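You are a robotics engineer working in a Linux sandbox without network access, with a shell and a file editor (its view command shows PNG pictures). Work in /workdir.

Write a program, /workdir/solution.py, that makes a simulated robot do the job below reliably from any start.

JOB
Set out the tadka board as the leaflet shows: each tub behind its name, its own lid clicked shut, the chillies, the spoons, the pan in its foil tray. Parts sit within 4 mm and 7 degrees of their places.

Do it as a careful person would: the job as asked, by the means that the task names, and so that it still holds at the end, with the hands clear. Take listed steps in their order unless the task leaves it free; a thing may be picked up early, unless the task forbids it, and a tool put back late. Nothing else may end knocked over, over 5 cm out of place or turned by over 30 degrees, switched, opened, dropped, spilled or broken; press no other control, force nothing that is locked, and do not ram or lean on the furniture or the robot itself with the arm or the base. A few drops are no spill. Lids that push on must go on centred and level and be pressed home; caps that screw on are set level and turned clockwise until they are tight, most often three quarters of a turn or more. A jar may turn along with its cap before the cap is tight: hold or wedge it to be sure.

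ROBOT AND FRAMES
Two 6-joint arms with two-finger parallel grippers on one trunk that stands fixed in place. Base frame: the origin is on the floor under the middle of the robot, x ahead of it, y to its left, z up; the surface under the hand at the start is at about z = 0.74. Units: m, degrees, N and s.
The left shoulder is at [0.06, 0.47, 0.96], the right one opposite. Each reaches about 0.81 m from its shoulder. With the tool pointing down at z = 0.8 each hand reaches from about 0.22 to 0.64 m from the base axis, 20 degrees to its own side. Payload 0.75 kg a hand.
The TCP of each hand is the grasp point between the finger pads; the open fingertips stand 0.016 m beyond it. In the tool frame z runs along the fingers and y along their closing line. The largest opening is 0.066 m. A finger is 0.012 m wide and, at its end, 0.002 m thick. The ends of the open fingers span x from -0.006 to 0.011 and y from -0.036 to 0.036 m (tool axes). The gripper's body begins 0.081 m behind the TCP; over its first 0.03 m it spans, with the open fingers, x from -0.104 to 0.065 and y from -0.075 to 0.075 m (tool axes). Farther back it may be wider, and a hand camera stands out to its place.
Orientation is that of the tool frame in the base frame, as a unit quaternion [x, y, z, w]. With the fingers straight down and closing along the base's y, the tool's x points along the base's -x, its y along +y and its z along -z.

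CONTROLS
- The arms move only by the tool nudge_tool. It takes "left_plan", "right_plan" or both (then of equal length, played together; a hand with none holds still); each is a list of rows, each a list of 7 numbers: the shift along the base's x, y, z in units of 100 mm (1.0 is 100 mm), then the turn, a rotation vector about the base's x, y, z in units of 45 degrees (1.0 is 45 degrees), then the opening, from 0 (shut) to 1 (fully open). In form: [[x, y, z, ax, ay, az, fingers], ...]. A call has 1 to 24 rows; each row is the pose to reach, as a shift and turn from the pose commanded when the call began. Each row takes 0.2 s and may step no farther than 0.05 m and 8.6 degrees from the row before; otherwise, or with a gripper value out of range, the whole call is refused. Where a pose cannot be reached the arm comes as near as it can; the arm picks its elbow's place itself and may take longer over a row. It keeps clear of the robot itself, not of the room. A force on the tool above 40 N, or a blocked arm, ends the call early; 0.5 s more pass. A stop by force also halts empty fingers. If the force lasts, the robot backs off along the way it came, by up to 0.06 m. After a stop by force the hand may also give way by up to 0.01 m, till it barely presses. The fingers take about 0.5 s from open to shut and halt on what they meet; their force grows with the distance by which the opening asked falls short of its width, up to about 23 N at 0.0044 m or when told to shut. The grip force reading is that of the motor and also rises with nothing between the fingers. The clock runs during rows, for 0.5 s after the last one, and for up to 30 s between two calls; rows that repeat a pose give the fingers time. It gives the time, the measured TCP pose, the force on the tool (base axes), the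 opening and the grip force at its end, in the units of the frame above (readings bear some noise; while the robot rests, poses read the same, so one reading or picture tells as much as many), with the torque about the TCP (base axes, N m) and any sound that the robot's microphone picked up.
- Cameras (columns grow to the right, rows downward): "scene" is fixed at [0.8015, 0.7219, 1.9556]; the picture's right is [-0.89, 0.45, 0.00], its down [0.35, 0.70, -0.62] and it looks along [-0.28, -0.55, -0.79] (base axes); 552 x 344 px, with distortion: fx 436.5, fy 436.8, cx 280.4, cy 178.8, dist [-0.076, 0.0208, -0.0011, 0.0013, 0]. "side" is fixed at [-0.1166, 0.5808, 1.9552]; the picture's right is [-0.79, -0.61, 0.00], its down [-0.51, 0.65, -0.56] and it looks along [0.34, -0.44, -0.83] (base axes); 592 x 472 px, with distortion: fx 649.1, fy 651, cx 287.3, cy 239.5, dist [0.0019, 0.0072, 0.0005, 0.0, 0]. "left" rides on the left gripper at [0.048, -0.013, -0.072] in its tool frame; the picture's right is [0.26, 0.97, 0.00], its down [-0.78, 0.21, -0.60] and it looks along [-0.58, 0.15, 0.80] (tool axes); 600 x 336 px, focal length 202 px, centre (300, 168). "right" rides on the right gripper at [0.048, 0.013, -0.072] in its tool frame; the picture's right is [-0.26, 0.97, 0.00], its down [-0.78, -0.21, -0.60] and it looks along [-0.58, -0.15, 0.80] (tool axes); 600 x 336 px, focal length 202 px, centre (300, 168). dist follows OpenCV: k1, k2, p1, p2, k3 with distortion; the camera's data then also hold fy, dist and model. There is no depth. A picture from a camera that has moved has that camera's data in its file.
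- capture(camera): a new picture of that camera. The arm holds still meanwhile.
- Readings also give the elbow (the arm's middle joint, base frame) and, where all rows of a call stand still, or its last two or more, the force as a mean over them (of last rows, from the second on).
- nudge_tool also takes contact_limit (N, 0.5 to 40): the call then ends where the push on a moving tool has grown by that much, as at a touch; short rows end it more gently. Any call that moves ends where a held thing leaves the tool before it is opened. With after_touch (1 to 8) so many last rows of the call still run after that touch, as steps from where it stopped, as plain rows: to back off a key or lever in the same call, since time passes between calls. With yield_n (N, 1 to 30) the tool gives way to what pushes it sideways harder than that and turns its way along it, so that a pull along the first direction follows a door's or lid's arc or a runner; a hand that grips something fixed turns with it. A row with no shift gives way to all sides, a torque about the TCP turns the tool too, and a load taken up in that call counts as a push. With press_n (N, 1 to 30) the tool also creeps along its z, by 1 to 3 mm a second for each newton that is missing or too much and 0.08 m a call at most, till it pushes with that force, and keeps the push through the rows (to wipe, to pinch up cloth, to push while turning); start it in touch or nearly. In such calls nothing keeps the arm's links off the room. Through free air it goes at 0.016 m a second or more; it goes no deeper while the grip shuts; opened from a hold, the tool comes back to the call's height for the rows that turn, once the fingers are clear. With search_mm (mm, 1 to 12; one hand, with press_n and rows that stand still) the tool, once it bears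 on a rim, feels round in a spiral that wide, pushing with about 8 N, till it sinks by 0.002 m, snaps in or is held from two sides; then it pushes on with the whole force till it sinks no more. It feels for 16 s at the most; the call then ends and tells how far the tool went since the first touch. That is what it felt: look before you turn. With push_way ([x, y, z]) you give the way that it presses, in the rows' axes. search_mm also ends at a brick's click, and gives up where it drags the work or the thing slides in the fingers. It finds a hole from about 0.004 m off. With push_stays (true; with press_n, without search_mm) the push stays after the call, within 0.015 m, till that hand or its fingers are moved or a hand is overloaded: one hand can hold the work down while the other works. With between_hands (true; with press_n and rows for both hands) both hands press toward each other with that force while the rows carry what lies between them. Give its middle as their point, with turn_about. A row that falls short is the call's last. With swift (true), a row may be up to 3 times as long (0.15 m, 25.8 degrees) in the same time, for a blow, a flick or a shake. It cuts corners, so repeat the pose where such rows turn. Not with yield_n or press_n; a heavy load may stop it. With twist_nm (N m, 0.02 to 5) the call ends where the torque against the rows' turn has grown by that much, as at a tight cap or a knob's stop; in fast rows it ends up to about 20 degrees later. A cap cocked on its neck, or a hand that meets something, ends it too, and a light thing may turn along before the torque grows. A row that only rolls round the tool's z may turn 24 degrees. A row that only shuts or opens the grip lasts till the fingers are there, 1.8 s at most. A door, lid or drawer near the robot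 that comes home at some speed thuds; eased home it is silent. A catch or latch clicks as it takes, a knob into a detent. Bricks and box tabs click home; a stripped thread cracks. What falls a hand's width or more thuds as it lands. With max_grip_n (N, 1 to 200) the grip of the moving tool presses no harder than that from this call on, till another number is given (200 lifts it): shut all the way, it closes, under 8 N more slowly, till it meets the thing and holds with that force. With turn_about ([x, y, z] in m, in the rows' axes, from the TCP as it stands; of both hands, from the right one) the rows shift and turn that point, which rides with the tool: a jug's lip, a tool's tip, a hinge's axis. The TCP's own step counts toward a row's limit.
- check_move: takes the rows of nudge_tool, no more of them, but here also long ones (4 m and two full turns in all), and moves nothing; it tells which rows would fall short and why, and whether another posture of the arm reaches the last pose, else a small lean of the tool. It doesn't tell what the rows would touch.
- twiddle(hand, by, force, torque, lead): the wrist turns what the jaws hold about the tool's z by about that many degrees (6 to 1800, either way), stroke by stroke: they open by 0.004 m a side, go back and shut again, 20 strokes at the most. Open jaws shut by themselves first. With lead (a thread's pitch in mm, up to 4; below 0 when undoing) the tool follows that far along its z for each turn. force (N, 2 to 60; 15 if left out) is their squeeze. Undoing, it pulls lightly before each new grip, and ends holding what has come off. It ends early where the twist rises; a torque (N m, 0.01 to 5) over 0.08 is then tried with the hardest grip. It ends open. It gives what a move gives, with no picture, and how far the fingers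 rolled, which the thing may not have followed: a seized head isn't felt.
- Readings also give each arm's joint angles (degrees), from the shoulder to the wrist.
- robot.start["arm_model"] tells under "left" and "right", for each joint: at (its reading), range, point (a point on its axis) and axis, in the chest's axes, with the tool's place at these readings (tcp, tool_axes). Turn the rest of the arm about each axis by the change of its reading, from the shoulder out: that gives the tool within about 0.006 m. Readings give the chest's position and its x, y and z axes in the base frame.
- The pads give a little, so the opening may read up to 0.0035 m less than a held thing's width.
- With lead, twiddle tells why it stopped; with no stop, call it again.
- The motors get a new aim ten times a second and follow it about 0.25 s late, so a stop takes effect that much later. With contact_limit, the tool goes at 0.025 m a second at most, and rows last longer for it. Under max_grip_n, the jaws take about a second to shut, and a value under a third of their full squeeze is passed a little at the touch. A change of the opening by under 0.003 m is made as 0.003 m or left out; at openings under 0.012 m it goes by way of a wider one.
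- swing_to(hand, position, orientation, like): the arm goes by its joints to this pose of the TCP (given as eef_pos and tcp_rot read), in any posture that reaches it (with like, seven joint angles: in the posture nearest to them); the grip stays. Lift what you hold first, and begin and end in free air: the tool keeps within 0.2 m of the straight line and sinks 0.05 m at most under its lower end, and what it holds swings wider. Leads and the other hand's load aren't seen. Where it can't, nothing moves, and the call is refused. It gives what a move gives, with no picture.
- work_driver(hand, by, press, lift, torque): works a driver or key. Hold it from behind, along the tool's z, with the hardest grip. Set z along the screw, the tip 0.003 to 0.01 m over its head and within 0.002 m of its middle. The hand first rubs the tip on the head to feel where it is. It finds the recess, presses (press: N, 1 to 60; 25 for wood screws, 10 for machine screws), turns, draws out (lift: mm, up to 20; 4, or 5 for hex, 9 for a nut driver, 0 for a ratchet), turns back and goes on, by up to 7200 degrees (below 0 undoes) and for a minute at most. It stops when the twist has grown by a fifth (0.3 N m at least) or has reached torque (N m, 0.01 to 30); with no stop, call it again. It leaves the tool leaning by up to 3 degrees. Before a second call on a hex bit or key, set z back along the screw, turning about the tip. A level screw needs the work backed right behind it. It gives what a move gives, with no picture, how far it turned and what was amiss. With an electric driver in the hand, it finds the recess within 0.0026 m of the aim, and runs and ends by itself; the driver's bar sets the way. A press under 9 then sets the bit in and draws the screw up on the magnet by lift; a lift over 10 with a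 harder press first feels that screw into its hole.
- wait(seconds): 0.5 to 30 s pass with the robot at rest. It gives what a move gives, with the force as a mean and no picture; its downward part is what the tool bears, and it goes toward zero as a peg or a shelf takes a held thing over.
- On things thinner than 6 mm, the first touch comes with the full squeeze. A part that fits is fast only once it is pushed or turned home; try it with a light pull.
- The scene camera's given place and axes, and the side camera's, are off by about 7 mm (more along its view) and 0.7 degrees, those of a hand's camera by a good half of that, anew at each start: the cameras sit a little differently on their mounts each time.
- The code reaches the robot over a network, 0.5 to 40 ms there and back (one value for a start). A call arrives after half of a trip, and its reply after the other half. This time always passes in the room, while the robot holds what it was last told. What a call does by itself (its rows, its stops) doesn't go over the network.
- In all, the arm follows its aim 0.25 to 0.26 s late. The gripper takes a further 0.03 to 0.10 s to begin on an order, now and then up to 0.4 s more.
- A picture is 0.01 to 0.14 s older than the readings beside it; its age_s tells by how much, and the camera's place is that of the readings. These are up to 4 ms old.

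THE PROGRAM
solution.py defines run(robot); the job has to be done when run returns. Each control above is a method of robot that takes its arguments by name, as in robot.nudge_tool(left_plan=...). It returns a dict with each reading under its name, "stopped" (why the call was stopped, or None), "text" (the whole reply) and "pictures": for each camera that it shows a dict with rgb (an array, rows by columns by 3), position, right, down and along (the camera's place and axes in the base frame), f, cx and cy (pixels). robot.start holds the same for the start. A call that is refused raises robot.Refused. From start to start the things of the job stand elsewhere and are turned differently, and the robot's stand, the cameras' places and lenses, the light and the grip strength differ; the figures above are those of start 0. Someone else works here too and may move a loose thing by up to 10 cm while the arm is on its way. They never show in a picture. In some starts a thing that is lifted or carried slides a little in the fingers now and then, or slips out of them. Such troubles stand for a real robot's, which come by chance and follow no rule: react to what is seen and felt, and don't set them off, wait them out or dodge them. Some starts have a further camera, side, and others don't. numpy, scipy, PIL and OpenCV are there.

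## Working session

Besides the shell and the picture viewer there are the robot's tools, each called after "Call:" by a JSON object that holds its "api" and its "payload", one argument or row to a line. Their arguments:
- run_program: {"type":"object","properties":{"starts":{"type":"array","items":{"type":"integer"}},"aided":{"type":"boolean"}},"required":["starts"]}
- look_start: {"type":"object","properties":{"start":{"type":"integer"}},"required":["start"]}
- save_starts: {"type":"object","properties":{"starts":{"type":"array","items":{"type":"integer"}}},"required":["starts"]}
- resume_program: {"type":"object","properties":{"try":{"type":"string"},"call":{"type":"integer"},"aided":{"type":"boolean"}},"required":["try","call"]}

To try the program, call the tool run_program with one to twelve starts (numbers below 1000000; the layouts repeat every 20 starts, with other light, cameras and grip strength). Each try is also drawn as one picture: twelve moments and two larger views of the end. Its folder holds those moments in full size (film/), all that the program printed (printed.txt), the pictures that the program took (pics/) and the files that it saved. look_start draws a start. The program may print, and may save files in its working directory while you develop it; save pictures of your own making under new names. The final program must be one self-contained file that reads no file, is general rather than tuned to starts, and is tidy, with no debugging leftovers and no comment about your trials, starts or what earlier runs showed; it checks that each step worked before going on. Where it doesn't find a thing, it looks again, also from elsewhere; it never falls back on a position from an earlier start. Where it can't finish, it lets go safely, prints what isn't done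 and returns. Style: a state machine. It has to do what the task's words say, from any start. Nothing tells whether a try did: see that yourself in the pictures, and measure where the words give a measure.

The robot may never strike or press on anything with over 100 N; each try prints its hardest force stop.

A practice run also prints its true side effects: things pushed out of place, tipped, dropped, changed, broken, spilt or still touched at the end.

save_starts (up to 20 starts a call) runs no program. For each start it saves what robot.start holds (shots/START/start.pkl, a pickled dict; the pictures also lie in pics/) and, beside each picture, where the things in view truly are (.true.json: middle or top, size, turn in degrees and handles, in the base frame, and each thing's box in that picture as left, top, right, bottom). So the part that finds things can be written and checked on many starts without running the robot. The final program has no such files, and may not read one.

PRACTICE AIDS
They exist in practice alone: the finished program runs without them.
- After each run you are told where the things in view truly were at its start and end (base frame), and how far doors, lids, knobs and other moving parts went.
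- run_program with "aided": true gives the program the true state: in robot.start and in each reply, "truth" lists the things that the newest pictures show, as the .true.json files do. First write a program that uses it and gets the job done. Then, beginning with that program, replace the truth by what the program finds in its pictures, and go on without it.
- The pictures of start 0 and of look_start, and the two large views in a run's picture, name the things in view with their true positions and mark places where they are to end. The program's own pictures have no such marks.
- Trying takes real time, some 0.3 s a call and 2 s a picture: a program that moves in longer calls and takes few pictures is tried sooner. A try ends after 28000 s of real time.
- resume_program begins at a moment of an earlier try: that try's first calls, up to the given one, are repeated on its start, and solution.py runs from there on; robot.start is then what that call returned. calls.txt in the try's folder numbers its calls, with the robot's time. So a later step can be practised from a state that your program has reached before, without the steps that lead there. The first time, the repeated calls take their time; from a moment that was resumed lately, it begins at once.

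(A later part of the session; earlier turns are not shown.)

```bash
cd /workdir; cat src/26_things.py
```

```text
# ----------------------------------------------------------------------------------------------
# The things. Each has its frame in the middle of its foot, with z up as it stands in its place.
# ----------------------------------------------------------------------------------------------
ALL_ROUND = range(0, 360, 15)
LEANS = (-30, -15, 0, 10, 20, 30, 40)


def rings(*profile, count=48):
    """The cloud of a round body, from pairs of radius and height in mm."""
    around = bearings(np.arange(count) * 2 * math.pi / count)
    return np.vstack([(radius * around + height * UP) * MM for radius, height in profile])


def pod(*stations):
    """A cloud of oval rings across x, from their x, y, half width and half height in mm."""
    angles = np.arange(16) * math.pi / 8
    return np.vstack([np.c_[np.full(16, x), y + wide * np.cos(angles), 6 + high * np.sin(angles)]
                      for x, y, wide, high in stations]) * MM


def solid_round(cloud):
    """The upright cylinder or the box that holds the cloud."""
    low, high = cloud.min(0), cloud.max(0)
    upright = low[2] == 0 and np.hypot(cloud[:, 0], cloud[:, 1]).max() < high[0] + 0.1 * MM
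    return Solid(pose((low + high) / 2 * (1, 1, 0) + low * UP), high - low, upright)


@dataclass
class Grasp:
    """The tool's pose in a thing's frame, and how little that way of taking it is liked."""
    tool: np.ndarray
    cost: float = 0.0


def pinches(point, headings, leans=LEANS, best_lean=15, depth=0.0, cost=0.0):
    """Grasps of a point; lengths are in mm and angles in degrees."""
    return [Grasp(pinch(np.array(point) * MM, heading * DEG, lean * DEG, depth * MM),
                  cost + ((lean - best_lean) / 50) ** 2) for heading in headings for lean in leans]


@dataclass
class Rest:
    """A way to lie: the pose over a point of the support, the yaws to try, and the likely supports."""
    attitude: np.ndarray
    yaws: int
    heights: tuple = (MAT_TOP, TABLE, BOARD_TOP)
    period: float = 2 * math.pi
    hidden: float = -1.0


class Thing:
    """Something to be seen and kept clear of. `place` is its pose, or None while that is unknown."""
    clouds = ()                                 # its convex pieces
    paint, step, spacing = PLAIN, EITHER, 3 * MM
    rests = (Rest(np.eye(4), 1),)
    typical_eye = UP                            # whence its outline is typical
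    grain = 4 * MM                              # the step of a search for it
    leeway = spread([0, 0, 8 * DEG], [4 * MM, 4 * MM, 1.5 * MM])
    least_share = 0.5
    grasps = ()
    seats = ()                                  # ways in which it may sit in its place, in the board's frame

    def __init__(self, name):
        self.tools = np.array([grasp.tool for grasp in self.grasps])
        self.liking = np.exp([-grasp.cost for grasp in self.grasps])
        self.name, self.place, self.last_seen = name, None, None
        self.body = [solid_round(cloud) for cloud in self.clouds]
        self.points = np.vstack(self.clouds)
        low, high = self.points.min(0), self.points.max(0)
        self.middle, self.reach = (low + high) / 2, norm(high - low) / 2

    @property
    def centre(self):
        return apply(self.place, self.middle)

    def shape(self, eye):
        return Outline(self.paint).silhouette(self.clouds, eye, self.spacing, self.step)

    def accepts(self, fit):
        return fit.matched > self.least_share * (fit.seen + 10) and fit.painted > 0.35

    def solids(self):
        return [] if self.place is None else [solid.placed(self.place) for solid in self.body]

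    def lose(self):
        if self.place is not None:
            self.place, self.last_seen = None, self.centre


class Board(Thing):
    """It is taken by the walls between its holes and its edges."""
    clouds = (lattice((-145, 145), (-130, 130), (-26, 0)), lattice((-135.4, -10.8), (11, 93), (0, 6.2)),
              lattice((-135.3, -10.9), (103, 124.8), (0, 36)))
    rests = (Rest(np.eye(4), 60, (BOARD_TOP,)),)
    grain = 10 * MM
    leeway = spread([3 * DEG, 3 * DEG, 5 * DEG], 10 * MM)
    least_share = 0.6
    grasps = [grasp for point, heading in (((-140.5, -60, -7), 90), ((-73, -126.5, -7), 0),
                                           *(((138.7, y, -7), 90) for y in (-68, 12, 92)),
                                           *(((x, 122.2, -7), 0) for x in (38, 110)))
              for grasp in pinches(point, (heading, heading + 180))]
    gape = 30 * MM

    def shape(self, eye):
        return board_shape(eye)


class Mat(Thing):
    clouds = (lattice((-160, 160), (-125, 125), (0, 9)),)
    rests = (Rest(np.eye(4), 120, (TABLE,), math.pi),)

    def shape(self, eye):
        return Outline(PALE).rectangle(-0.16, 0.16, -0.125, 0.125, 9 * MM, 8 * MM)


class Holder(Thing):
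    clouds = (lattice((-75, 75), (-13, 13), (0, 36)),)
    rests = (Rest(np.eye(4), 60, (MAT_TOP, TABLE), math.pi),)

    def shape(self, eye):
        outline = Outline(PALE).rectangle(-0.075, 0.075, -0.013, 0.013, 36 * MM, self.spacing)
        foot = Outline().rectangle(-0.075, 0.075, -0.013, 0.013, 0, self.spacing)
        facing = ((foot.points - eye) * foot.inward).sum(1) > 0.01
        return outline.add(foot.points[facing], foot.along[facing], foot.inward[facing])


class Part(Thing):
    """A thing that goes on the board: `goal` is its place in the board's frame, `base` what it needs there."""
    girth, gape, squeeze = 0.0, 0.0, 12.0       # its width in the grip, the opening round it, the force
    socket = HOLE_DEPTH                         # how deep it goes into its place
    drop = -2 * MM                              # how far above its place the hand aims to let go
    swivels = (0,)                              # by how many degrees the shutting fingers may turn it
    any_yaw = large = tight = False
    seen_in_hand = True                         # whether the camera can tell how it lies in the fingers
    tolerance = 2.6 * MM

    def __init__(self, name, goal, base=None):
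        super().__init__(name)
        self.goal, self.base = goal, base
        self.load = self.points[::1 + len(self.points) // 70]
        self.done = False

    def take(self, arm):
        arm.set_opening(0.0, rows=2, max_grip_n=self.squeeze)

    def way_in(self, grip):
        """Poses and pushes, in the frame of its place, from just above that down into it; it is held at the grip."""
        heights = np.linspace(self.socket + 4 * MM, self.drop, 1 + math.ceil((self.socket - self.drop) / (11 * MM)))
        return [(pose(height * UP), NO_PUSH) for height in heights]

    def miss(self, board):
        """How far it is from its goal: sideways, upward and by turn."""
        twist = twist_between(self.goal, inverse(board) @ self.place)
        return norm(twist[3:5]), twist[5], tilt_of(self.place) if self.any_yaw else norm(twist[:3])

    def sits(self, board, strict):
        sideways, upward, turn = self.miss(board)
        return (sideways < (self.tolerance if strict else 3.9 * MM) and abs(upward) < 4 * MM
                and turn < (4.5 if strict else 6.8) * DEG)


class RoundPart(Part):
    typical_eye = np.array([0.13, 0.0, 0.2])
    leeway = spread(0, [4 * MM, 4 * MM, 1.5 * MM])
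    any_yaw = True


class Tub(RoundPart):
    """Its label faces -y. `legible` tells whether the last look showed the label."""
    clouds = (rings((18.6, 0), (20.1, 0.7), (20.75, 2.3), (20.75, 47.7)),)
    AROUND = bearings((np.arange(360) + 90.5) * DEG)
    WALL = 20.75 * MM * AROUND + (8 + 0.5 * np.arange(72))[:, None, None] * MM * UP
    step = RISES
    least_share = 0.42
    grasps = [grasp for heading in ALL_ROUND
              for grasp in pinches((0, 0, 31), [heading], LEANS, 25, 6, wrap((heading - 90) * DEG) ** 2 / 6)]
    girth, gape, squeeze = 41 * MM, 52 * MM, 30.0
    any_yaw = legible = False
    tolerance = 3.5 * MM

    def __init__(self, colour):
        super().__init__(f"{SPICES[colour]} tub", pose((*WELLS[colour], -HOLE_DEPTH)))
        self.colour, self.paint = colour, PAINTS[colour]

    def sits(self, board, strict):
        return super().sits(board, strict) and (self.legible or not strict)

    def pattern(self):
        """How the points of the wall are meant to look: 1 for white, 0 for colour or ink."""
        ink = np.zeros((90, 600), np.uint8)
        cv2.putText(ink, SPICES[self.colour].upper(), (10, 70), cv2.FONT_HERSHEY_SIMPLEX, 2, 255, 8)
        x, y, wide, high = cv2.boundingRect(ink)
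        half = round(32 * high / wide)
        name = cv2.resize(ink[y:y + high, x:x + wide], (100, 2 * half), interpolation=cv2.INTER_AREA)
        pattern = np.full(self.WALL.shape[:2], float(self.colour == "white"))
        pattern[21:51, 123:237] = 1
        pattern[36 - half:36 + half, 130:230] -= name[::-1] / 255
        return pattern

    def label_scores(self, place, view, solids):
        """For each degree of turn, how much the view speaks for the label lying there, or against it."""
        def soften(image, wide, high):
            return gaussian_filter(image, (2 * high, 2.76 * wide), mode=("nearest", "wrap"))

        wall, pattern = apply(place, self.WALL), self.pattern()
        sight = view.eye - wall[36]
        facing = (unit(sight) * (self.AROUND @ place[:3, :3].T)).sum(1)
        pixel, squarest = norm(sight[0]) / view.focal / MM, max(0.2, facing.max())
        weights = view.sees(wall.reshape(-1, 3), solids, 0.0).reshape(pattern.shape)
        weights = weights * np.maximum(0, facing - 0.3 * squarest) * 0.18 / max(pixel, 0.5) ** 2
        level = np.log(view.sample(view.rgb, view.project(wall)).min(2) + 14)
        detail = np.clip(level - soften(level * weights, 4, 4) / (soften(weights, 4, 4) + 1e-8), -0.6, 0.6)
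        model = 0.55 * (soften(pattern, 0.7 * pixel, 0.7 * pixel / squarest) - soften(pattern, 4, 4))
        gains, costs = np.fft.rfft(2 * weights * detail), np.fft.rfft(weights)
        shapes, sizes = np.fft.rfft(model).conj(), np.fft.rfft(model ** 2).conj()
        return np.max([np.fft.irfft((gains * np.roll(shapes, rise, 0) - costs * np.roll(sizes, rise, 0)).sum(0))
                       for rise in range(-6, 7, 2)], 0)

    def label_turn(self, place, views, solids):
        """By how much the tub is turned from this place; an unseen label lies where the views don't reach."""
        scores = sum((self.label_scores(place, view, solids) for view in views), np.zeros(360))
        self.legible = scores.max() > 0.7
        if not self.legible:
            scores = gaussian_filter(scores, 25, mode="wrap") + 0.7 * (np.arange(360) == 0)
        return wrap(scores.argmax() * DEG)


class Lid(RoundPart):
    HEIGHT = 12.8 * MM
    SEAT = 38.3 * MM
    clouds = (rings((23.7, 0), (23.7, 11.6), (23.3, 12.4), (22.5, 12.8)),)
    step, spacing = RISES, 2.5 * MM
    grasps = pinches((0, 0, 5.5), ALL_ROUND)
    girth, gape, squeeze = 46.5 * MM, 58 * MM, 30.0
    socket, drop = 9.5 * MM, -1 * MM
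    tolerance = 3.8 * MM

    def __init__(self, tub):
        super().__init__(f"{tub.colour} lid", raised(tub.goal, self.SEAT), tub)
        self.paint = tub.paint


class Chilli(Part):
    """Its tip points along +x. Where there is little room it is taken askew, and may turn in the grip."""
    clouds = (pod((-29.5, 3.4, 1.8, 1.7), (-28, 3.1, 5, 3.8), (-19, 1.1, 7.3, 4.8)),
              pod((-21, 1.2, 6.7, 4.5), (-12, 0.2, 9.6, 5.2), (-6, -0.5, 8.1, 5.2), (-1, -0.7, 5.8, 5)),
              pod((-3, -0.7, 5.8, 5), (8, -0.2, 8, 5), (18, 0.9, 5.3, 4.1), (30, 2.8, 0.9, 0.4)))
    paint, step, spacing = PAINTS["maroon"], RISES, 2.2 * MM
    rests = (Rest(np.eye(4), 24),)
    swivels = range(-54, 55, 9)
    grasps = [grasp for skew in (0, -12, 12, -24, 24, -36, 36)
              for grasp in pinches((-10, 0, 5), (skew, 180 + skew), cost=math.sqrt(abs(skew) / 25))]
    girth, gape, squeeze = 18.2 * MM, 36 * MM, 4.0
    socket, drop = TRAY_TOP - TRAY_FLOOR, 1.5 * MM

    def __init__(self, name, groove):
        super().__init__(name, pose((groove, GROOVE_Y, TRAY_FLOOR), rot_z(math.pi / 2)))


class Spoon(Part):
    """Its hollow faces -y. It is taken by the edges of its handle."""
    spacing = 2.2 * MM
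    typical_eye = np.array([0.0, -1.0, 0.1])
    leeway = spread([1.5 * DEG, 1.5 * DEG, 5 * DEG], [4 * MM, 4 * MM, 1.5 * MM])
    grasps = (pinches((0, 0, 48), [90], (29, 33), 40, 4, 0.3) + pinches((0, 0, 53), [90], (37, 45, 55, 65), 40, 4)
              + pinches((0, 0, 66), [90], (37, 45, 55, 65, 80, 95, 110, 125), 40, 4, 0.15))
    girth, gape, squeeze = 10 * MM, 19 * MM, 30.0
    socket, drop = RAIL_TOP - SLOT_FLOOR, -1 * MM
    tolerance = 3.5 * MM

    def __init__(self, name, slot, length, radius, depth):
        self.bowl = pose((0, -0.7 * MM, (length - radius) * MM), rot_x(-math.pi / 2))
        self.radius = radius * MM
        cap = rings(*[(radius * math.cos(a), depth * math.sin(a)) for a in np.arange(5) * 21 * DEG], count=24)
        handle = [lattice((-half, half), (-1, 1), [z])
                  for half, z in ((5.8, 0), (6, 33), (4.2, length - 2 * radius + 1))]
        self.clouds = (np.vstack(handle), apply(self.bowl, cap))
        standing = Rest(pose((0, 0, 4 * MM), rot_z(math.pi)), 6, (MAT_TOP,), math.pi, hidden=36 * MM)
        face_up = pose((0, 0, 1 * MM), rot_x(math.atan2(depth - 1.7, length - radius) - math.pi / 2))
        face_down = pose((0, 0, 1.7 * MM), rot_z(math.pi) @ rot_x(math.pi / 2))
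        self.rests = (standing, *(Rest(shifted(attitude, [0, -self.bowl[2, 3], 0]), 48)
                                  for attitude in (face_up, face_down)))
        super().__init__(name, pose((slot, SLOT_Y, SLOT_FLOOR)))
        self.body[1] = Solid(self.bowl, np.array([2 * radius, 2 * radius, depth]) * MM, True)

    def shape(self, eye):
        count = round(5 * self.radius / self.spacing) if eye[1] < 0 else 0
        hollow = Outline(Paint(contrast=0.08)).arc((0, 0, 0), self.radius, count, FALLS).placed(self.bowl)
        return hollow.silhouette(self.clouds, eye, self.spacing)

    def miss(self, board):
        """Its turn about the handle is left to the slot."""
        sideways, upward, turn = super().miss(board)
        return sideways, upward, tilt_of(self.place) if turn < 20 * DEG else turn


class Foil(RoundPart):
    """It is taken by its wall, gently."""
    clouds = (rings((60.5, 0), (60.5, 27)),)
    grasps = [Grasp(spun(grasp.tool, turn * DEG, np.zeros(3)), grasp.cost)
              for turn in ALL_ROUND for grasp in pinches((60.5, 0, 16.5), (-90, 90), best_lean=25)]
    girth, gape, squeeze, drop = 2.8 * MM, 24 * MM, 5.0, 1 * MM
    TWIST = 15
    large, tight, seen_in_hand = True, True, False
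    tolerance = 3.3 * MM

    def __init__(self):
        super().__init__("foil tray", pose((*FOIL_SEAT, -HOLE_DEPTH)))
        self.seats = [self.goal, raised(self.goal, 10 * MM)]
        self.seats += [self.goal @ self.dipped(low, tilt, shift, 0) for low in bearings(np.arange(8) * 45 * DEG)
                       for tilt, shift in ((6, 0), (10, -10))]

    @staticmethod
    def dipped(low, tilt, shift, height):
        """Its pose with the edge on one side lowest, at this height and this far beyond its place."""
        return twisted(np.eye(4), np.r_[np.cross(UP, low) * tilt * DEG, (low * shift + UP * height) * MM], 0.06 * low)

    def take(self, arm):
        arm.nip(self.squeeze)

    def way_in(self, grip):
        """It fits tightly and jams if it tips. So the held edge goes half way in and is drawn to the wall,
        and the tray is then turned to and fro till it has worked its way down."""
        near = unit(grip * (1, 1, 0))

        def stage(turn, tilt, shift, height, pull):
            twist = np.r_[np.cross(UP, near) * tilt * DEG, (near * shift + UP * height) * MM]
            return pose(rotation=rot_z(turn * DEG)) @ twisted(np.eye(4), twist, grip), pull * near

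        return ([stage(0, 6, -6, 24, 0), stage(0, 6, -6, 6.3, 0), stage(0, 6, 0, 6.3, 0.5), stage(0, 1, 0, 6.3, 0.5)]
                + [stage(self.TWIST * (-1) ** k, 0, 0, height, 0.5) for k, height in enumerate((6, 6, 6, 6, 5, 4, 3))]
                + [stage(0, 0, 0, self.drop / MM, 0.2)])

    def sits(self, board, strict):
        """It can jam in its recess at a small slant."""
        _, upward, tilt = self.miss(board)
        return super().sits(board, strict) and upward < 2.2 * MM and tilt < 2.5 * DEG

    def shape(self, eye):
        outline = Outline(PALE).arc((0, 0, 27.6 * MM), 60.2 * MM, 96)
        toward = math.atan2(eye[1], eye[0])
        outline.arc((0, 0, 5.5 * MM), 59 * MM, 30, middle=toward + math.pi, span=2.4)
        if math.hypot(eye[0], eye[1]) > 0.08:
            outline.arc((0, 0, 0), 59.6 * MM, 16, middle=toward, span=1.3)
        return outline


class Pan(Part):
    """Its handle points along +x."""
    clouds = (rings((47, 0), (53, 8), (53, 37)),
              np.vstack([lattice((70, 146), (-8.2, 8.2), (31, 43)), lattice((70, 146), (-10.2, 10.2), (33, 41))]))
    rests = (Rest(np.eye(4), 36),)
    grain = 6 * MM
    grasps = pinches((80, 0, 35), (0, 180), depth=3)
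    girth, gape, squeeze = 21.5 * MM, 36 * MM, 30.0
    socket = 27 * MM
    large = True
    tolerance = 2.3 * MM

    def __init__(self, foil):
        super().__init__("pan", raised(foil.goal, 1 * MM) @ pose(rotation=rot_z(-math.pi / 2)), foil)

    def shape(self, eye):
        rim = Outline().arc((0, 0, 36.7 * MM), 50.4 * MM, 90, FALLS)
        return rim.silhouette(self.clouds[1:], eye, self.spacing, FALLS)
```

```bash
cd /workdir/dev; cat trace.py | head -90; cat > n1.py <<'E'
import sys,pickle
from util import *
L=rec(sys.argv[1]); a,b=int(sys.argv[2]),int(sys.argv[3])
for i,(n,k,r) in enumerate(L[a:b],a):
    if n!='nudge_tool': print(i,n); continue
    h='left' if 'left_plan' in k else 'right'
    print(i,h,len(k[h+'_plan']),'ask %.1f'%(k[h+'_plan'][-1][6]*66),'cap',k.get('max_grip_n'),'w %.1f g %.1f'%(r[h+'_gripper_width']*1e3,r[h+'_grip_force']),'t %.1f'%r['time'],r['stopped'])
E
python3 n1.py 053 68 88
```

```text
# ---- development only: tracing -------------------------------------------------------------
import pickle, time, traceback, copy
_F=open('log.txt','w'); _SNAP=[]; _REC=[]; _J=[None]; _FITS=[]
np.set_printoptions(precision=1,suppress=True,linewidth=200)
import builtins
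def _log(*a): builtins.print(*a,file=_F,flush=True)
import io,zlib
class _P(pickle.Pickler):
    def persistent_id(s,o):
        if isinstance(o,Rec): return '@robot'
        if isinstance(o,type) and o.__module__==__name__: return o.__name__
        if isinstance(o,dict) and 'pictures' in o: return ('@reply',{k:v for k,v in o.items() if k!='pictures'})
def _dumps(o): b=io.BytesIO(); _P(b).dump(o); return zlib.compress(b.getvalue(),1)
def _loads(b,robot):
    u=pickle.Unpickler(io.BytesIO(zlib.decompress(b))) if 0 else type('U',(pickle.Unpickler,),{'persistent_load':lambda s,p: robot if p=='@robot' else p[1] if isinstance(p,tuple) else globals()[p]})(io.BytesIO(zlib.decompress(b)))
    return u.load()
def _fmt(tw): return f"r{(tw[:3]/DEG).round(1)} s{(tw[3:]/MM).round(1)}"
def _wrap(cls,name,after):
    f=getattr(cls,name)
    def g(s,*a,**k):
        before=after(s,None,None,*a,**k); r=f(s,*a,**k)
        try: after(s,before if before is not None else True,r,*a,**k)
        except Exception as e: _log('  trace',name,repr(e)[:60])
        return r
    setattr(cls,name,g)
_fo=fit_outline
def fit_outline(*a,**k):
    r=_fo(*a,**k); _FITS.append(r); del _FITS[:-30]; return r
def _state(name):
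    f=getattr(Job,name)
    def g(s):
        R=s.robot; c=time.process_time()
        if name in('choose','plan'):
            _SNAP.append((len(R.log)-1,len(_REC),name,_dumps(s.__dict__)))
        if name!='choose': _log(f"{name.upper()} {s.part.name if s.part else ''} #{len(R.log)-1} t{max(a.reply['time'] for a in s.arms):.0f}")
        try: r=f(s)
        except Exception as e: _log('  !!',type(e).__name__,str(e)[:80]); raise
        if name=='plan' and r is State.APPROACH:
            t=s.transfer; tl=s.part.place@t.grasp; m=twist_between(s.part.goal,t.target)
            _log(f"  {t.arm.hand} head {heading_of(t.arm.hand,tl)/DEG:.0f}->{heading_of(t.arm.hand,s.scene.board.place@t.target@t.grasp)/DEG:.0f} lean {180-tilt_of(tl)/DEG:.0f}{'' if tl[2,0]<=0 else 'neg'} off {norm(m[3:])/MM:.0f}mm {norm(m[:3])/DEG:.0f}d cpu {time.process_time()-c:.1f}")
        if name in('survey','find'): _log('  missing',[t.name for t in (*s.scene.parts,s.scene.holder,*s.scene.mats) if t.place is None],f'cpu {time.process_time()-c:.0f}')
        if name in('survey','bring_board') and s.scene.board.place is not None: b=s.scene.board.place; _log(f"  board {b[0,3]:.3f} {b[1,3]:.3f} {yaw_of(b)/DEG:.1f} cpu {time.process_time()-c:.0f}")
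        if name=='grasp': _log(f"  w {s.transfer.arm.width/MM:.1f} g {s.transfer.arm.reply[s.transfer.arm.hand+'_grip_force']}")
        return r
    setattr(Job,name,g)
for _n in State:
    if _n is not State.END: _state(_n.name.lower())
def _pic(s,b,r):
    if b is not None: j=_J[0]; _REC.append(dict(hand=s.hand,q=s.q.copy(),width=s.width,call=len(j.robot.log)-1,part=j.part.name if j.part else None,held=None if j.held is None else j.held.copy(),taken=j.taken))
_wrap(Arm,'picture',_pic)
def _look(s,b,r,arm):
    if b is not None: _REC[-1].update(camera=r.camera.copy(),tool=arm.tool,board=s.scene.board.place,places={t.name:t.place for t in (*s.scene.parts,s.scene.holder)})
_wrap(Job,'look',_look)
def _refit(s,b,r,thing,views):
    if b is None: _FITS.clear(); return thing.place
    d=twist_between(b,thing.place); m=twist_between(thing.goal,inverse(s.board.place)@thing.place)
    _log(f"  refit {thing.name} p{len(_REC)} {'ok' if r else 'FAIL'}",' '.join(f'{f.share:.2f}/{f.seen}' for f in _FITS),'change',_fmt(d),*(['miss',_fmt(m)] if s.on_board(thing.place) else []),f'legible {thing.legible}' if isinstance(thing,Tub) else '')
_wrap(Scene,'refit',_refit)
def _held(s,b,r,*a,**k):
    if b is None: _FITS.clear()
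    if b is not None and s.part.seen_in_hand: f=max((f for f in _FITS if norm(f.centre-apply(s.transfer.arm.tool,FINGERTIP))<.03),key=lambda f:f.merit); d=twist_between(s.taken@pose(inverse(s.taken)[:3,:3]@(FINGERTIP-s.taken[:3,3])),s.held@pose(inverse(s.taken)[:3,:3]@(FINGERTIP-s.taken[:3,3]))); _log(f"  held p{len(_REC)} {f.share:.2f}/{f.seen}",_fmt(d),f"w {s.transfer.arm.width/MM:.1f} board {_FITS[0].share:.2f}/{_FITS[0].seen}",f'legible {s.part.legible}' if isinstance(s.part,Tub) else '')
_wrap(Job,'see_held',_held)
def _lower(s,b,r,nudge):
    if b is not None: _log(f"  lower {nudge/MM} -> {r/MM:.1f}",_fmt(twist_between(s.way_in()[0][-1],s.transfer.arm.tool)),s.transfer.arm.reply[s.transfer.arm.hand+'_contact_force'])
_wrap(Job,'lower',_lower)
def _push(s,b,r,contact,force):
    if b is not None: _log(f"  push {force}",_fmt(twist_between(contact,s.tool)),s.reply[s.hand+'_contact_force'],s.reply.get('heard') or '')
_wrap(Arm,'push_down',_push)
def _read(s,b,r,reply):
    if b is not None and (reply.get("stopped") or reply.get("heard") not in(None,"snap")): _log("  EVENT",s.hand,(reply.get("stopped") or "").replace("; the commanded pose is now the measured one","")[-60:],reply.get('heard'))
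_wrap(Arm,'read',_read)
def _loosen(s,b,r,shift,place=None):
    if b is not None and shift>1.1*MM: _log(f'  loosen {shift/MM:.1f}')
_wrap(Calibration,'loosen_board',_loosen)
def _lose(s,b,r):
    if b is None and s.place is not None: _log('  LOST',s.name)
_wrap(Thing,'lose',_lose)
def _note(s,b,r,thing,views,area):
    if b is not None and _J[0].part is not None: _log('  search',thing.name,None if thing.place is None else (thing.place[:3,3]/MM).round(),'' if thing.place is None else f'tilt {tilt_of(thing.place)/DEG:.0f}')
_wrap(Scene,'search',_note)
def _REFRESH(s):
    new=Scene(s.calibration)
    for a,b in zip(s.scene.parts+[s.scene.board],new.parts+[new.board]):
        for k in ('goal','seats','tools','liking','body','load','points','middle','reach','clouds','rests'):
            if k in b.__dict__: setattr(a,k,getattr(b,k))
_init=Job.__init__; _run=run
def _newinit(s,robot):
    _J[0]=s
    if not globals().get('RESUME'): _init(s,robot)Traceback (most recent call last):
  File "/workdir/dev/n1.py", line 3, in <module>
    L=rec(sys.argv[1]); a,b=int(sys.argv[2]),int(sys.argv[3])
  File "/workdir/dev/util.py", line 143, in rec
    if run not in _CAP: _CAP[run]=(pickle.load(open(f'/workdir/runs/{run}/rec.pkl','rb')),pickle.load(open(f'/workdir/runs/{run}/log.pkl','rb')),[f for f in sorted(glob.glob(f'/workdir/runs/{run}/pics/*.png'),key=lambda f:int(os.path.basename(f).split('_')[0])) if not os.path.basename(f).startswith('000_')])
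                                               ~~~~^^^^^^^^^^^^^^^^^^^^^^^^^^^^^^^^^^^^^
FileNotFoundError: [Errno 2] No such file or directory: '/workdir/runs/053/rec.pkl'
```

```bash
cd /workdir/dev; python3 n1.py 053_start41 68 88
```

```text
(no output)
```

```bash
cd /workdir/dev; sed -i 's/L=rec(sys.argv\[1\]);/rec(sys.argv[1]); import util; L=util._CAP[sys.argv[1]][1];/' n1.py; python3 n1.py 053_start41 68 88; python3 n1.py 053_start41 8 24
```

```text
68 capture
69 left 1 ask 24.0 cap None w 23.7 g 0.0 t 458.3 None
70 left 6 ask 24.0 cap None w 23.7 g 0.1 t 460.1 None
71 left 1 ask 24.0 cap None w 23.7 g 0.0 t 460.8 None
72 left 1 ask 12.0 cap 200 w 11.7 g 0.0 t 461.8 None
73 left 2 ask 4.0 cap None w 3.9 g 1.9 t 462.9 None
74 left 1 ask 11.0 cap 200 w 10.8 g 0.1 t 463.7 None
75 left 2 ask 3.6 cap None w 3.9 g 1.1 t 464.6 None
76 left 1 ask 10.0 cap 200 w 9.9 g 0.0 t 465.8 None
77 left 2 ask 3.2 cap None w 3.9 g 0.4 t 467.1 None
78 left 1 ask 9.0 cap 200 w 9.6 g 0.0 t 468.1 None
79 left 2 ask 2.8 cap None w 3.9 g 0.3 t 469.4 None
80 left 1 ask 8.0 cap 200 w 7.5 g 0.1 t 470.3 None
81 left 2 ask 2.5 cap None w 2.1 g 30.1 t 471.5 None
82 left 1 ask 2.5 cap 5.0 w 1.8 g 30.8 t 472.2 None
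83 left 3 ask 2.5 cap None w 1.8 g 29.8 t 473.4 None
84 left 24 ask 2.5 cap None w 1.5 g 30.4 t 479.0 None
85 left 20 ask 2.5 cap None w 1.5 g 29.9 t 483.5 None
86 capture
87 left 1 ask 2.5 cap None w 1.5 g 30.3 t 484.4 None
8 left 6 ask 24.0 cap None w 24.0 g 0.0 t 364.1 None
9 left 1 ask 12.0 cap 200 w 12.0 g 0.0 t 364.9 None
10 left 2 ask 4.0 cap None w 4.2 g 0.1 t 366.0 None
11 left 1 ask 11.0 cap 200 w 11.1 g 0.1 t 367.0 None
12 left 2 ask 3.6 cap None w 4.5 g 0.7 t 367.9 None
13 left 1 ask 10.0 cap 200 w 10.5 g 0.0 t 368.6 None
14 left 2 ask 3.2 cap None w 3.6 g 3.6 t 369.6 None
15 left 1 ask 9.0 cap 200 w 9.6 g 0.2 t 370.6 None
16 left 2 ask 3.2 cap None w 3.9 g 2.8 t 371.5 None
17 left 1 ask 8.0 cap 200 w 7.8 g 0.1 t 372.4 None
18 left 2 ask 3.2 cap None w 3.6 g 3.9 t 374.0 None
19 left 1 ask 3.2 cap 5.0 w 3.6 g 3.2 t 374.7 None
20 left 3 ask 3.2 cap None w 3.9 g 4.7 t 375.9 None
21 left 24 ask 3.2 cap None w 3.9 g 3.8 t 381.4 None
22 left 3 ask 3.2 cap None w 3.9 g 4.1 t 382.5 None
23 capture
```

```bash
cd /workdir/dev; cat > n2.py <<'E'
import pickle,glob,numpy as np
D=[]
for f in sorted(glob.glob('/workdir/runs/*/log.pkl')):
    try: L=pickle.load(open(f,'rb'))
    except Exception as e: continue
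    last={}; cap={'left':200,'right':200}
    for i,(n,k,r) in enumerate(L):
        if n!='nudge_tool' or not isinstance(r,dict): continue
        for h in ('left','right'):
            if h+'_plan' in k:
                a=k[h+'_plan'][-1][6]*66; cap[h]=k.get('max_grip_n',cap[h])
                w,g=r[h+'_gripper_width']*1e3,r[h+'_grip_force']
                if h in last and abs(last[h][0]-a)>.01 and a<13 and a>0: D.append((int(f.split('/')[-2][:3]),i,*last[h],a,w,g,cap[h],len(k[h+'_plan'])))
                last[h]=(a,w,g)
D=np.array(D); np.save('n2.npy',D); print(len(D),np.unique(D[:,0],return_counts=True))
import matplotlib; matplotlib.use('Agg'); import matplotlib.pyplot as P
f,ax=P.subplots(2,2,figsize=(14,9))
c=D[(D[:,5]<D[:,2])&(D[:,7]<.6)&(D[:,8]==200)&(D[:,2]<30)]
j=lambda n:np.random.randn(n)*.02
ax[0,0].scatter(c[:,3]-c[:,5]+j(len(c)),c[:,6]-c[:,5]+j(len(c)),c=c[:,5],s=12); ax[0,0].set_title('closing free: w-ask vs startw-ask')
ax[0,1].scatter(c[:,2]-c[:,5]+j(len(c)),c[:,6]-c[:,5]+j(len(c)),c=c[:,5],s=12); ax[0,1].set_title('closing free: w-ask vs prevask-ask')
o=D[(D[:,5]>D[:,2])&(D[:,8]==200)]
ax[1,0].scatter(o[:,5]-o[:,3]+j(len(o)),o[:,6]-o[:,5]+j(len(o)),c=o[:,5],s=12); ax[1,0].set_title('opening: w-ask vs ask-startw')
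t=D[(D[:,5]<D[:,2])&(D[:,7]>=.6)&(D[:,8]==200)&(D[:,2]<30)]
ax[1,1].scatter(t[:,3]-t[:,5]+j(len(t)),t[:,6]-t[:,7]/5.2-t[:,5]+j(len(t)),c=np.minimum(t[:,7],10),s=12); ax[1,1].set_title('touch: w-g/5.2-ask vs startw-ask'); ax[1,1].set_ylim(-3,2)
for a in ax.flat: a.grid()
P.tight_layout(); P.savefig('../view/p.png',dpi=75)
E
python3 n2.py
```

```text
1011 (array([12., 17., 18., 19., 20., 21., 22., 23., 24., 25., 26., 27., 28.,
       31., 32., 33., 34., 35., 36., 37., 38., 39., 40., 42., 43., 44.,
       45., 46., 50., 51., 52., 53.]), array([  2,   1,   1,   8,   3,   1,   2,   1,   8,  14,  16, 132,  48,
        37, 160,  36,  30,  60,  33,  18, 116,   1,   1, 106,  12,  12,
        26,  12,  12,  70,   8,  24]))Traceback (most recent call last):
  File "/workdir/dev/n2.py", line 16, in <module>
    import matplotlib; matplotlib.use('Agg'); import matplotlib.pyplot as P
    ^^^^^^^^^^^^^^^^^
ModuleNotFoundError: No module named 'matplotlib'
```

```bash
cd /workdir/dev; cat > plot.py <<'E'
import numpy as np,cv2
def panel(x,y,c=None,title='',W=620,H=380,xr=None,yr=None):
    im=np.full((H,W,3),255,np.uint8); x=np.asarray(x,float); y=np.asarray(y,float)
    if not len(x): return im
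    x0,x1=xr or (x.min(),x.max()); y0,y1=yr or (y.min(),y.max())
    X=lambda v:int(40+(v-x0)/(x1-x0+1e-9)*(W-50)); Y=lambda v:int(H-20-(v-y0)/(y1-y0+1e-9)*(H-40))
    def ticks(a,b):
        s=10**np.floor(np.log10((b-a)/4+1e-9)); s*=1 if (b-a)/s<12 else 2 if (b-a)/s<24 else 5
        return np.arange(np.ceil(a/s)*s,b+1e-9,s)
    for t in ticks(x0,x1): cv2.line(im,(X(t),20),(X(t),H-20),(225,)*3); cv2.putText(im,'%g'%round(t,4),(X(t)-8,H-5),0,.38,(0,0,0))
    for t in ticks(y0,y1): cv2.line(im,(40,Y(t)),(W-10,Y(t)),(225,)*3); cv2.putText(im,'%g'%round(t,4),(2,Y(t)+4),0,.38,(0,0,0))
    c=np.zeros(len(x)) if c is None else np.asarray(c,float)
    col=cv2.applyColorMap(((c-c.min())/(np.ptp(c)+1e-9)*235+10).astype(np.uint8)[:,None],cv2.COLORMAP_TURBO)[:,0]
    for a,b,k in zip(x,y,col): cv2.circle(im,(X(a),Y(b)),2,tuple(map(int,k)),-1)
    cv2.putText(im,title+' [c %.1f..%.1f]'%(c.min(),c.max()),(45,14),0,.45,(0,0,0)); return im
def save(ps,cols=2):
    while len(ps)%cols: ps.append(np.full_like(ps[0],255))
    cv2.imwrite('/workdir/view/p.png',np.vstack([np.hstack(ps[i:i+cols]) for i in range(0,len(ps),cols)]))
E
cat > n3.py <<'E'
from plot import *
D=np.load('n2.npy'); j=lambda n:np.random.randn(n)*.02
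c=D[(D[:,5]<D[:,2])&(D[:,7]<.6)&(D[:,8]==200)&(D[:,2]<30)]
o=D[(D[:,5]>D[:,2])&(D[:,8]==200)]
t=D[(D[:,5]<D[:,2])&(D[:,7]>=.6)&(D[:,8]==200)&(D[:,2]<30)]
save([panel(c[:,3]-c[:,5]+j(len(c)),c[:,6]-c[:,5]+j(len(c)),c[:,5],'closing free: w-ask vs startw-ask'),
panel(c[:,2]-c[:,5]+j(len(c)),c[:,6]-c[:,5]+j(len(c)),c[:,5],'closing free: w-ask vs prevask-ask'),
panel(o[:,5]-o[:,3]+j(len(o)),o[:,6]-o[:,5]+j(len(o)),o[:,5],'opening: w-ask vs ask-startw'),
panel(t[:,3]-t[:,5]+j(len(t)),t[:,6]-t[:,7]/5.2-t[:,5]+j(len(t)),np.minimum(t[:,7],10),'touch: w-g/5.2-ask vs startw-ask',yr=(-3,2))])
E
python3 n3.py
```

```text
(no output)
```

View /workdir/view/p.png

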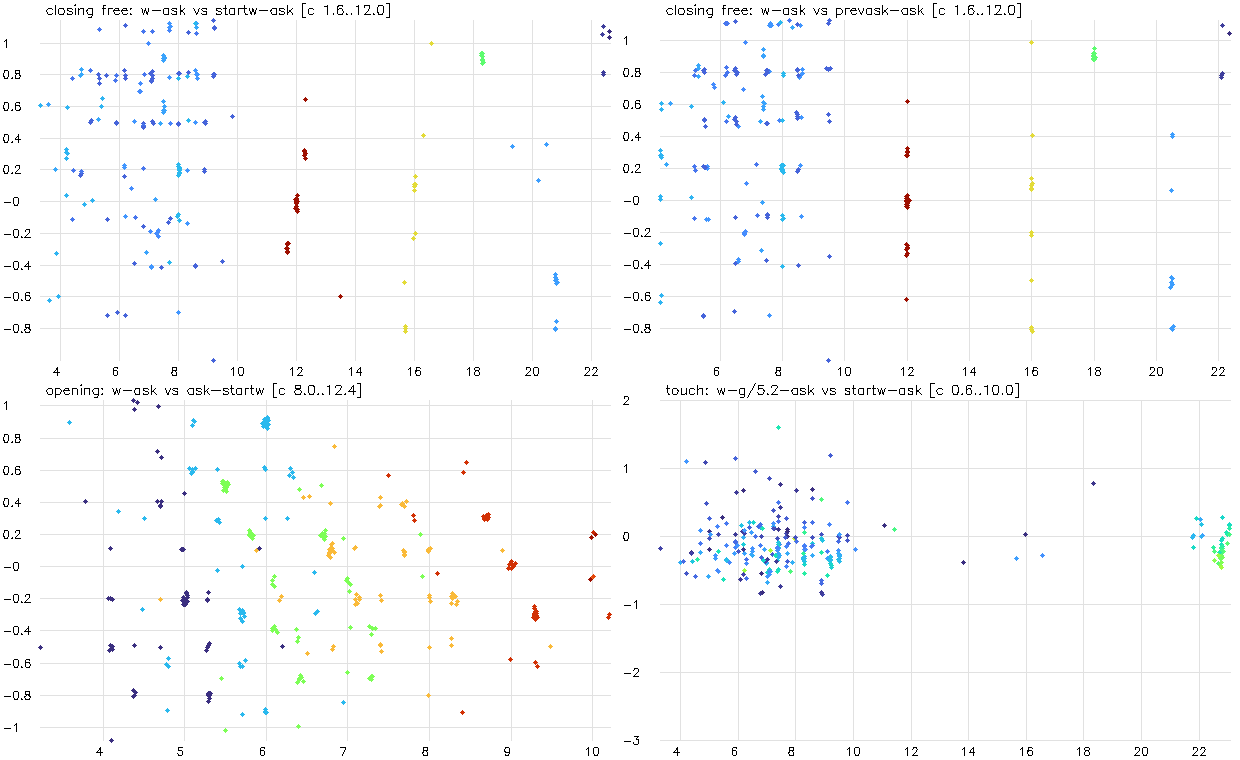

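```bash
cd /workdir/dev; cat > n4.py <<'E'
import numpy as np
D=np.load('n2.npy')
c=D[(D[:,5]<D[:,2])&(D[:,5]<5)&(D[:,5]>1.55)]
print('latches: run call prevask prevw ask w g cap | earlier in same nip (ask,w,g)')
for k,d in enumerate(c):
    if d[7]>8:
        pre=[f'{p[5]:.1f}:{p[6]:.1f}/{p[7]:.1f}' for p in c[max(0,k-4):k] if p[0]==d[0] and d[1]-p[1]<10]
        print(int(d[0]),int(d[1]),'%.1f %.1f ask %.1f w %.1f g %.1f cap %.0f'%(*d[[2,3,5,6,7,8]],),'|',*pre)
ok=c[(c[:,7]<=8)&(c[:,7]>.6)&(c[:,8]==200)]
gap=np.round(ok[:,6]-ok[:,5],1)
for lo in np.arange(-1,1.6,.2):
    m=(gap>=lo-1e-6)&(gap<lo+.2-1e-6)
    if m.any(): print('gap %.1f n %d g mean %.1f max %.1f'%(lo,m.sum(),ok[m,7].mean(),ok[m,7].max()))
E
python3 n4.py
```

```text
latches: run call prevask prevw ask w g cap | earlier in same nip (ask,w,g)
28 10 24.0 24.0 ask 1.9 w 1.5 g 29.8 cap 200 |
28 52 24.0 24.3 ask 1.6 w 1.5 g 30.1 cap 200 |
28 65 24.0 24.3 ask 1.6 w 1.5 g 29.7 cap 200 | 1.6:2.7/0.1 1.6:2.4/2.9 1.6:2.4/5.2
28 80 24.0 24.3 ask 1.6 w 1.5 g 30.4 cap 200 | 1.6:2.7/0.1 1.6:2.4/2.5 1.6:2.1/4.5
28 94 24.0 23.7 ask 1.6 w 2.1 g 9.6 cap 6 |
28 102 24.0 24.3 ask 1.6 w 1.5 g 30.0 cap 6 | 1.6:2.1/9.6 1.6:2.4/2.8 1.6:2.4/3.0
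28 104 24.0 24.6 ask 1.6 w 1.8 g 12.0 cap 6 | 1.6:2.4/2.8 1.6:2.4/3.0 1.6:1.5/30.0
28 116 24.0 24.3 ask 1.6 w 1.5 g 29.8 cap 6 | 1.6:2.4/2.8 1.6:2.4/2.3 1.6:3.3/0.0
28 119 24.0 24.6 ask 1.6 w 1.8 g 10.9 cap 6 | 1.6:2.4/2.3 1.6:3.3/0.0 1.6:1.5/29.8
28 124 24.0 24.3 ask 1.6 w 1.5 g 30.3 cap 6 | 1.6:1.5/29.8 1.6:1.8/10.9 1.6:2.4/2.5
32 451 10.0 9.6 ask 3.1 w 2.7 g 29.8 cap 200 | 3.9:3.6/1.2 3.1:3.6/3.1
36 122 9.0 9.9 ask 3.1 w 2.7 g 30.1 cap 200 | 3.4:3.9/3.8 3.1:4.2/5.9 3.1:3.9/5.4
36 166 12.0 12.0 ask 3.4 w 1.8 g 30.2 cap 200 |
37 93 10.0 9.6 ask 3.1 w 3.0 g 19.1 cap 200 | 3.4:4.2/4.1 3.4:3.9/4.0
42 286 8.0 7.8 ask 2.5 w 3.0 g 27.0 cap 200 | 3.2:3.3/1.8 2.8:3.9/0.1 2.5:3.3/0.1 2.5:3.0/2.2
52 16 9.0 9.9 ask 2.8 w 2.7 g 29.8 cap 5 | 4.0:4.2/0.2 3.6:4.5/0.0 3.2:4.8/0.1
53 81 8.0 7.5 ask 2.5 w 2.1 g 30.1 cap 200 | 4.0:3.9/1.9 3.6:3.9/1.1 3.2:3.9/0.4 2.8:3.9/0.3
gap -0.8 n 3 g mean 0.8 max 0.9
gap -0.6 n 2 g mean 0.8 max 0.8
gap -0.4 n 8 g mean 1.2 max 1.6
gap -0.2 n 19 g mean 1.7 max 2.5
gap -0.0 n 18 g mean 2.2 max 3.7
gap 0.2 n 96 g mean 2.2 max 4.4
gap 0.4 n 40 g mean 2.6 max 5.2
gap 0.6 n 7 g mean 1.9 max 2.9
gap 0.8 n 16 g mean 2.9 max 5.4
gap 1.0 n 2 g mean 3.5 max 5.9
gap 1.2 n 2 g mean 1.1 max 1.3
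gap 1.4 n 4 g mean 2.3 max 4.4
```

```bash
cd /workdir/dev; python3 - <<'E'
from ed import sub
import re
s=open('../src/30_arm.py').read()
a=s.index('    def nip(self, most):'); b=s.index('    def picture(self):')
s=s[:a]+'''    def nip(self, most):
        """Closes on a thin wall again and again till it is just held. The jaws stop up to a millimetre off
        what is asked, and squeeze with their whole force if the wall stops them much short of that."""
        wall = 4.5 * MM
        for attempt in range(36):
            opening = max(2.4 * MM, wall - (0.15 + 0.012 * attempt) * MM)
            with contextlib.suppress(Slip):
                self.set_opening((12 - attempt % 5) * MM, max_grip_n=200)
                self.set_opening(opening, rows=2)
            if self.grip > max(1.8, 3.0 - 0.06 * attempt):
                break
            wall = (wall + self.width) / 2 if self.grip > 0.8 else min(wall, self.width)
        with contextlib.suppress(Slip):
            self.set_opening(opening, max_grip_n=most)

'''+s[b:]
open('../src/30_arm.py','w').write(s)
E
sed -n 90,140p trace.py | cut -c1-220; cd ..; python3 dev/build.py dev/trace.py exp/res.py exp/x9.py; wc -l solution.py
```

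```text
    if not globals().get('RESUME'): _init(s,robot)
    else:
        import base64; s.__dict__.update(_loads(base64.b64decode(RESUME),robot)); _REFRESH(s)
        Job.survey=lambda s: State.CHOOSE
        for a in s.arms: a.grip=0.
Job.__init__=_newinit
def run(robot):
    R=Rec(robot); t0=time.time()
    try: _run(R)
    except Exception: _log(traceback.format_exc()); print(traceback.format_exc()[-600:])
    finally:
        _log(f'real {time.time()-t0:.0f}s'); R.dump(); pickle.dump(_REC,open('rec.pkl','wb')); pickle.dump(_SNAP,open('snap.pkl','wb'))
def _nip(s,b,r,*a):
    if b is None: return len(s.robot.log)
    _log('  nip',' '.join(f"{q[s.hand+'_gripper_width']/MM:.1f}/{q[s.hand+'_grip_force']:.1f}" for n,a,q in s.robot.log[b:][1::2]))
_wrap(Arm,'nip',_nip)
2474 solution.py
```

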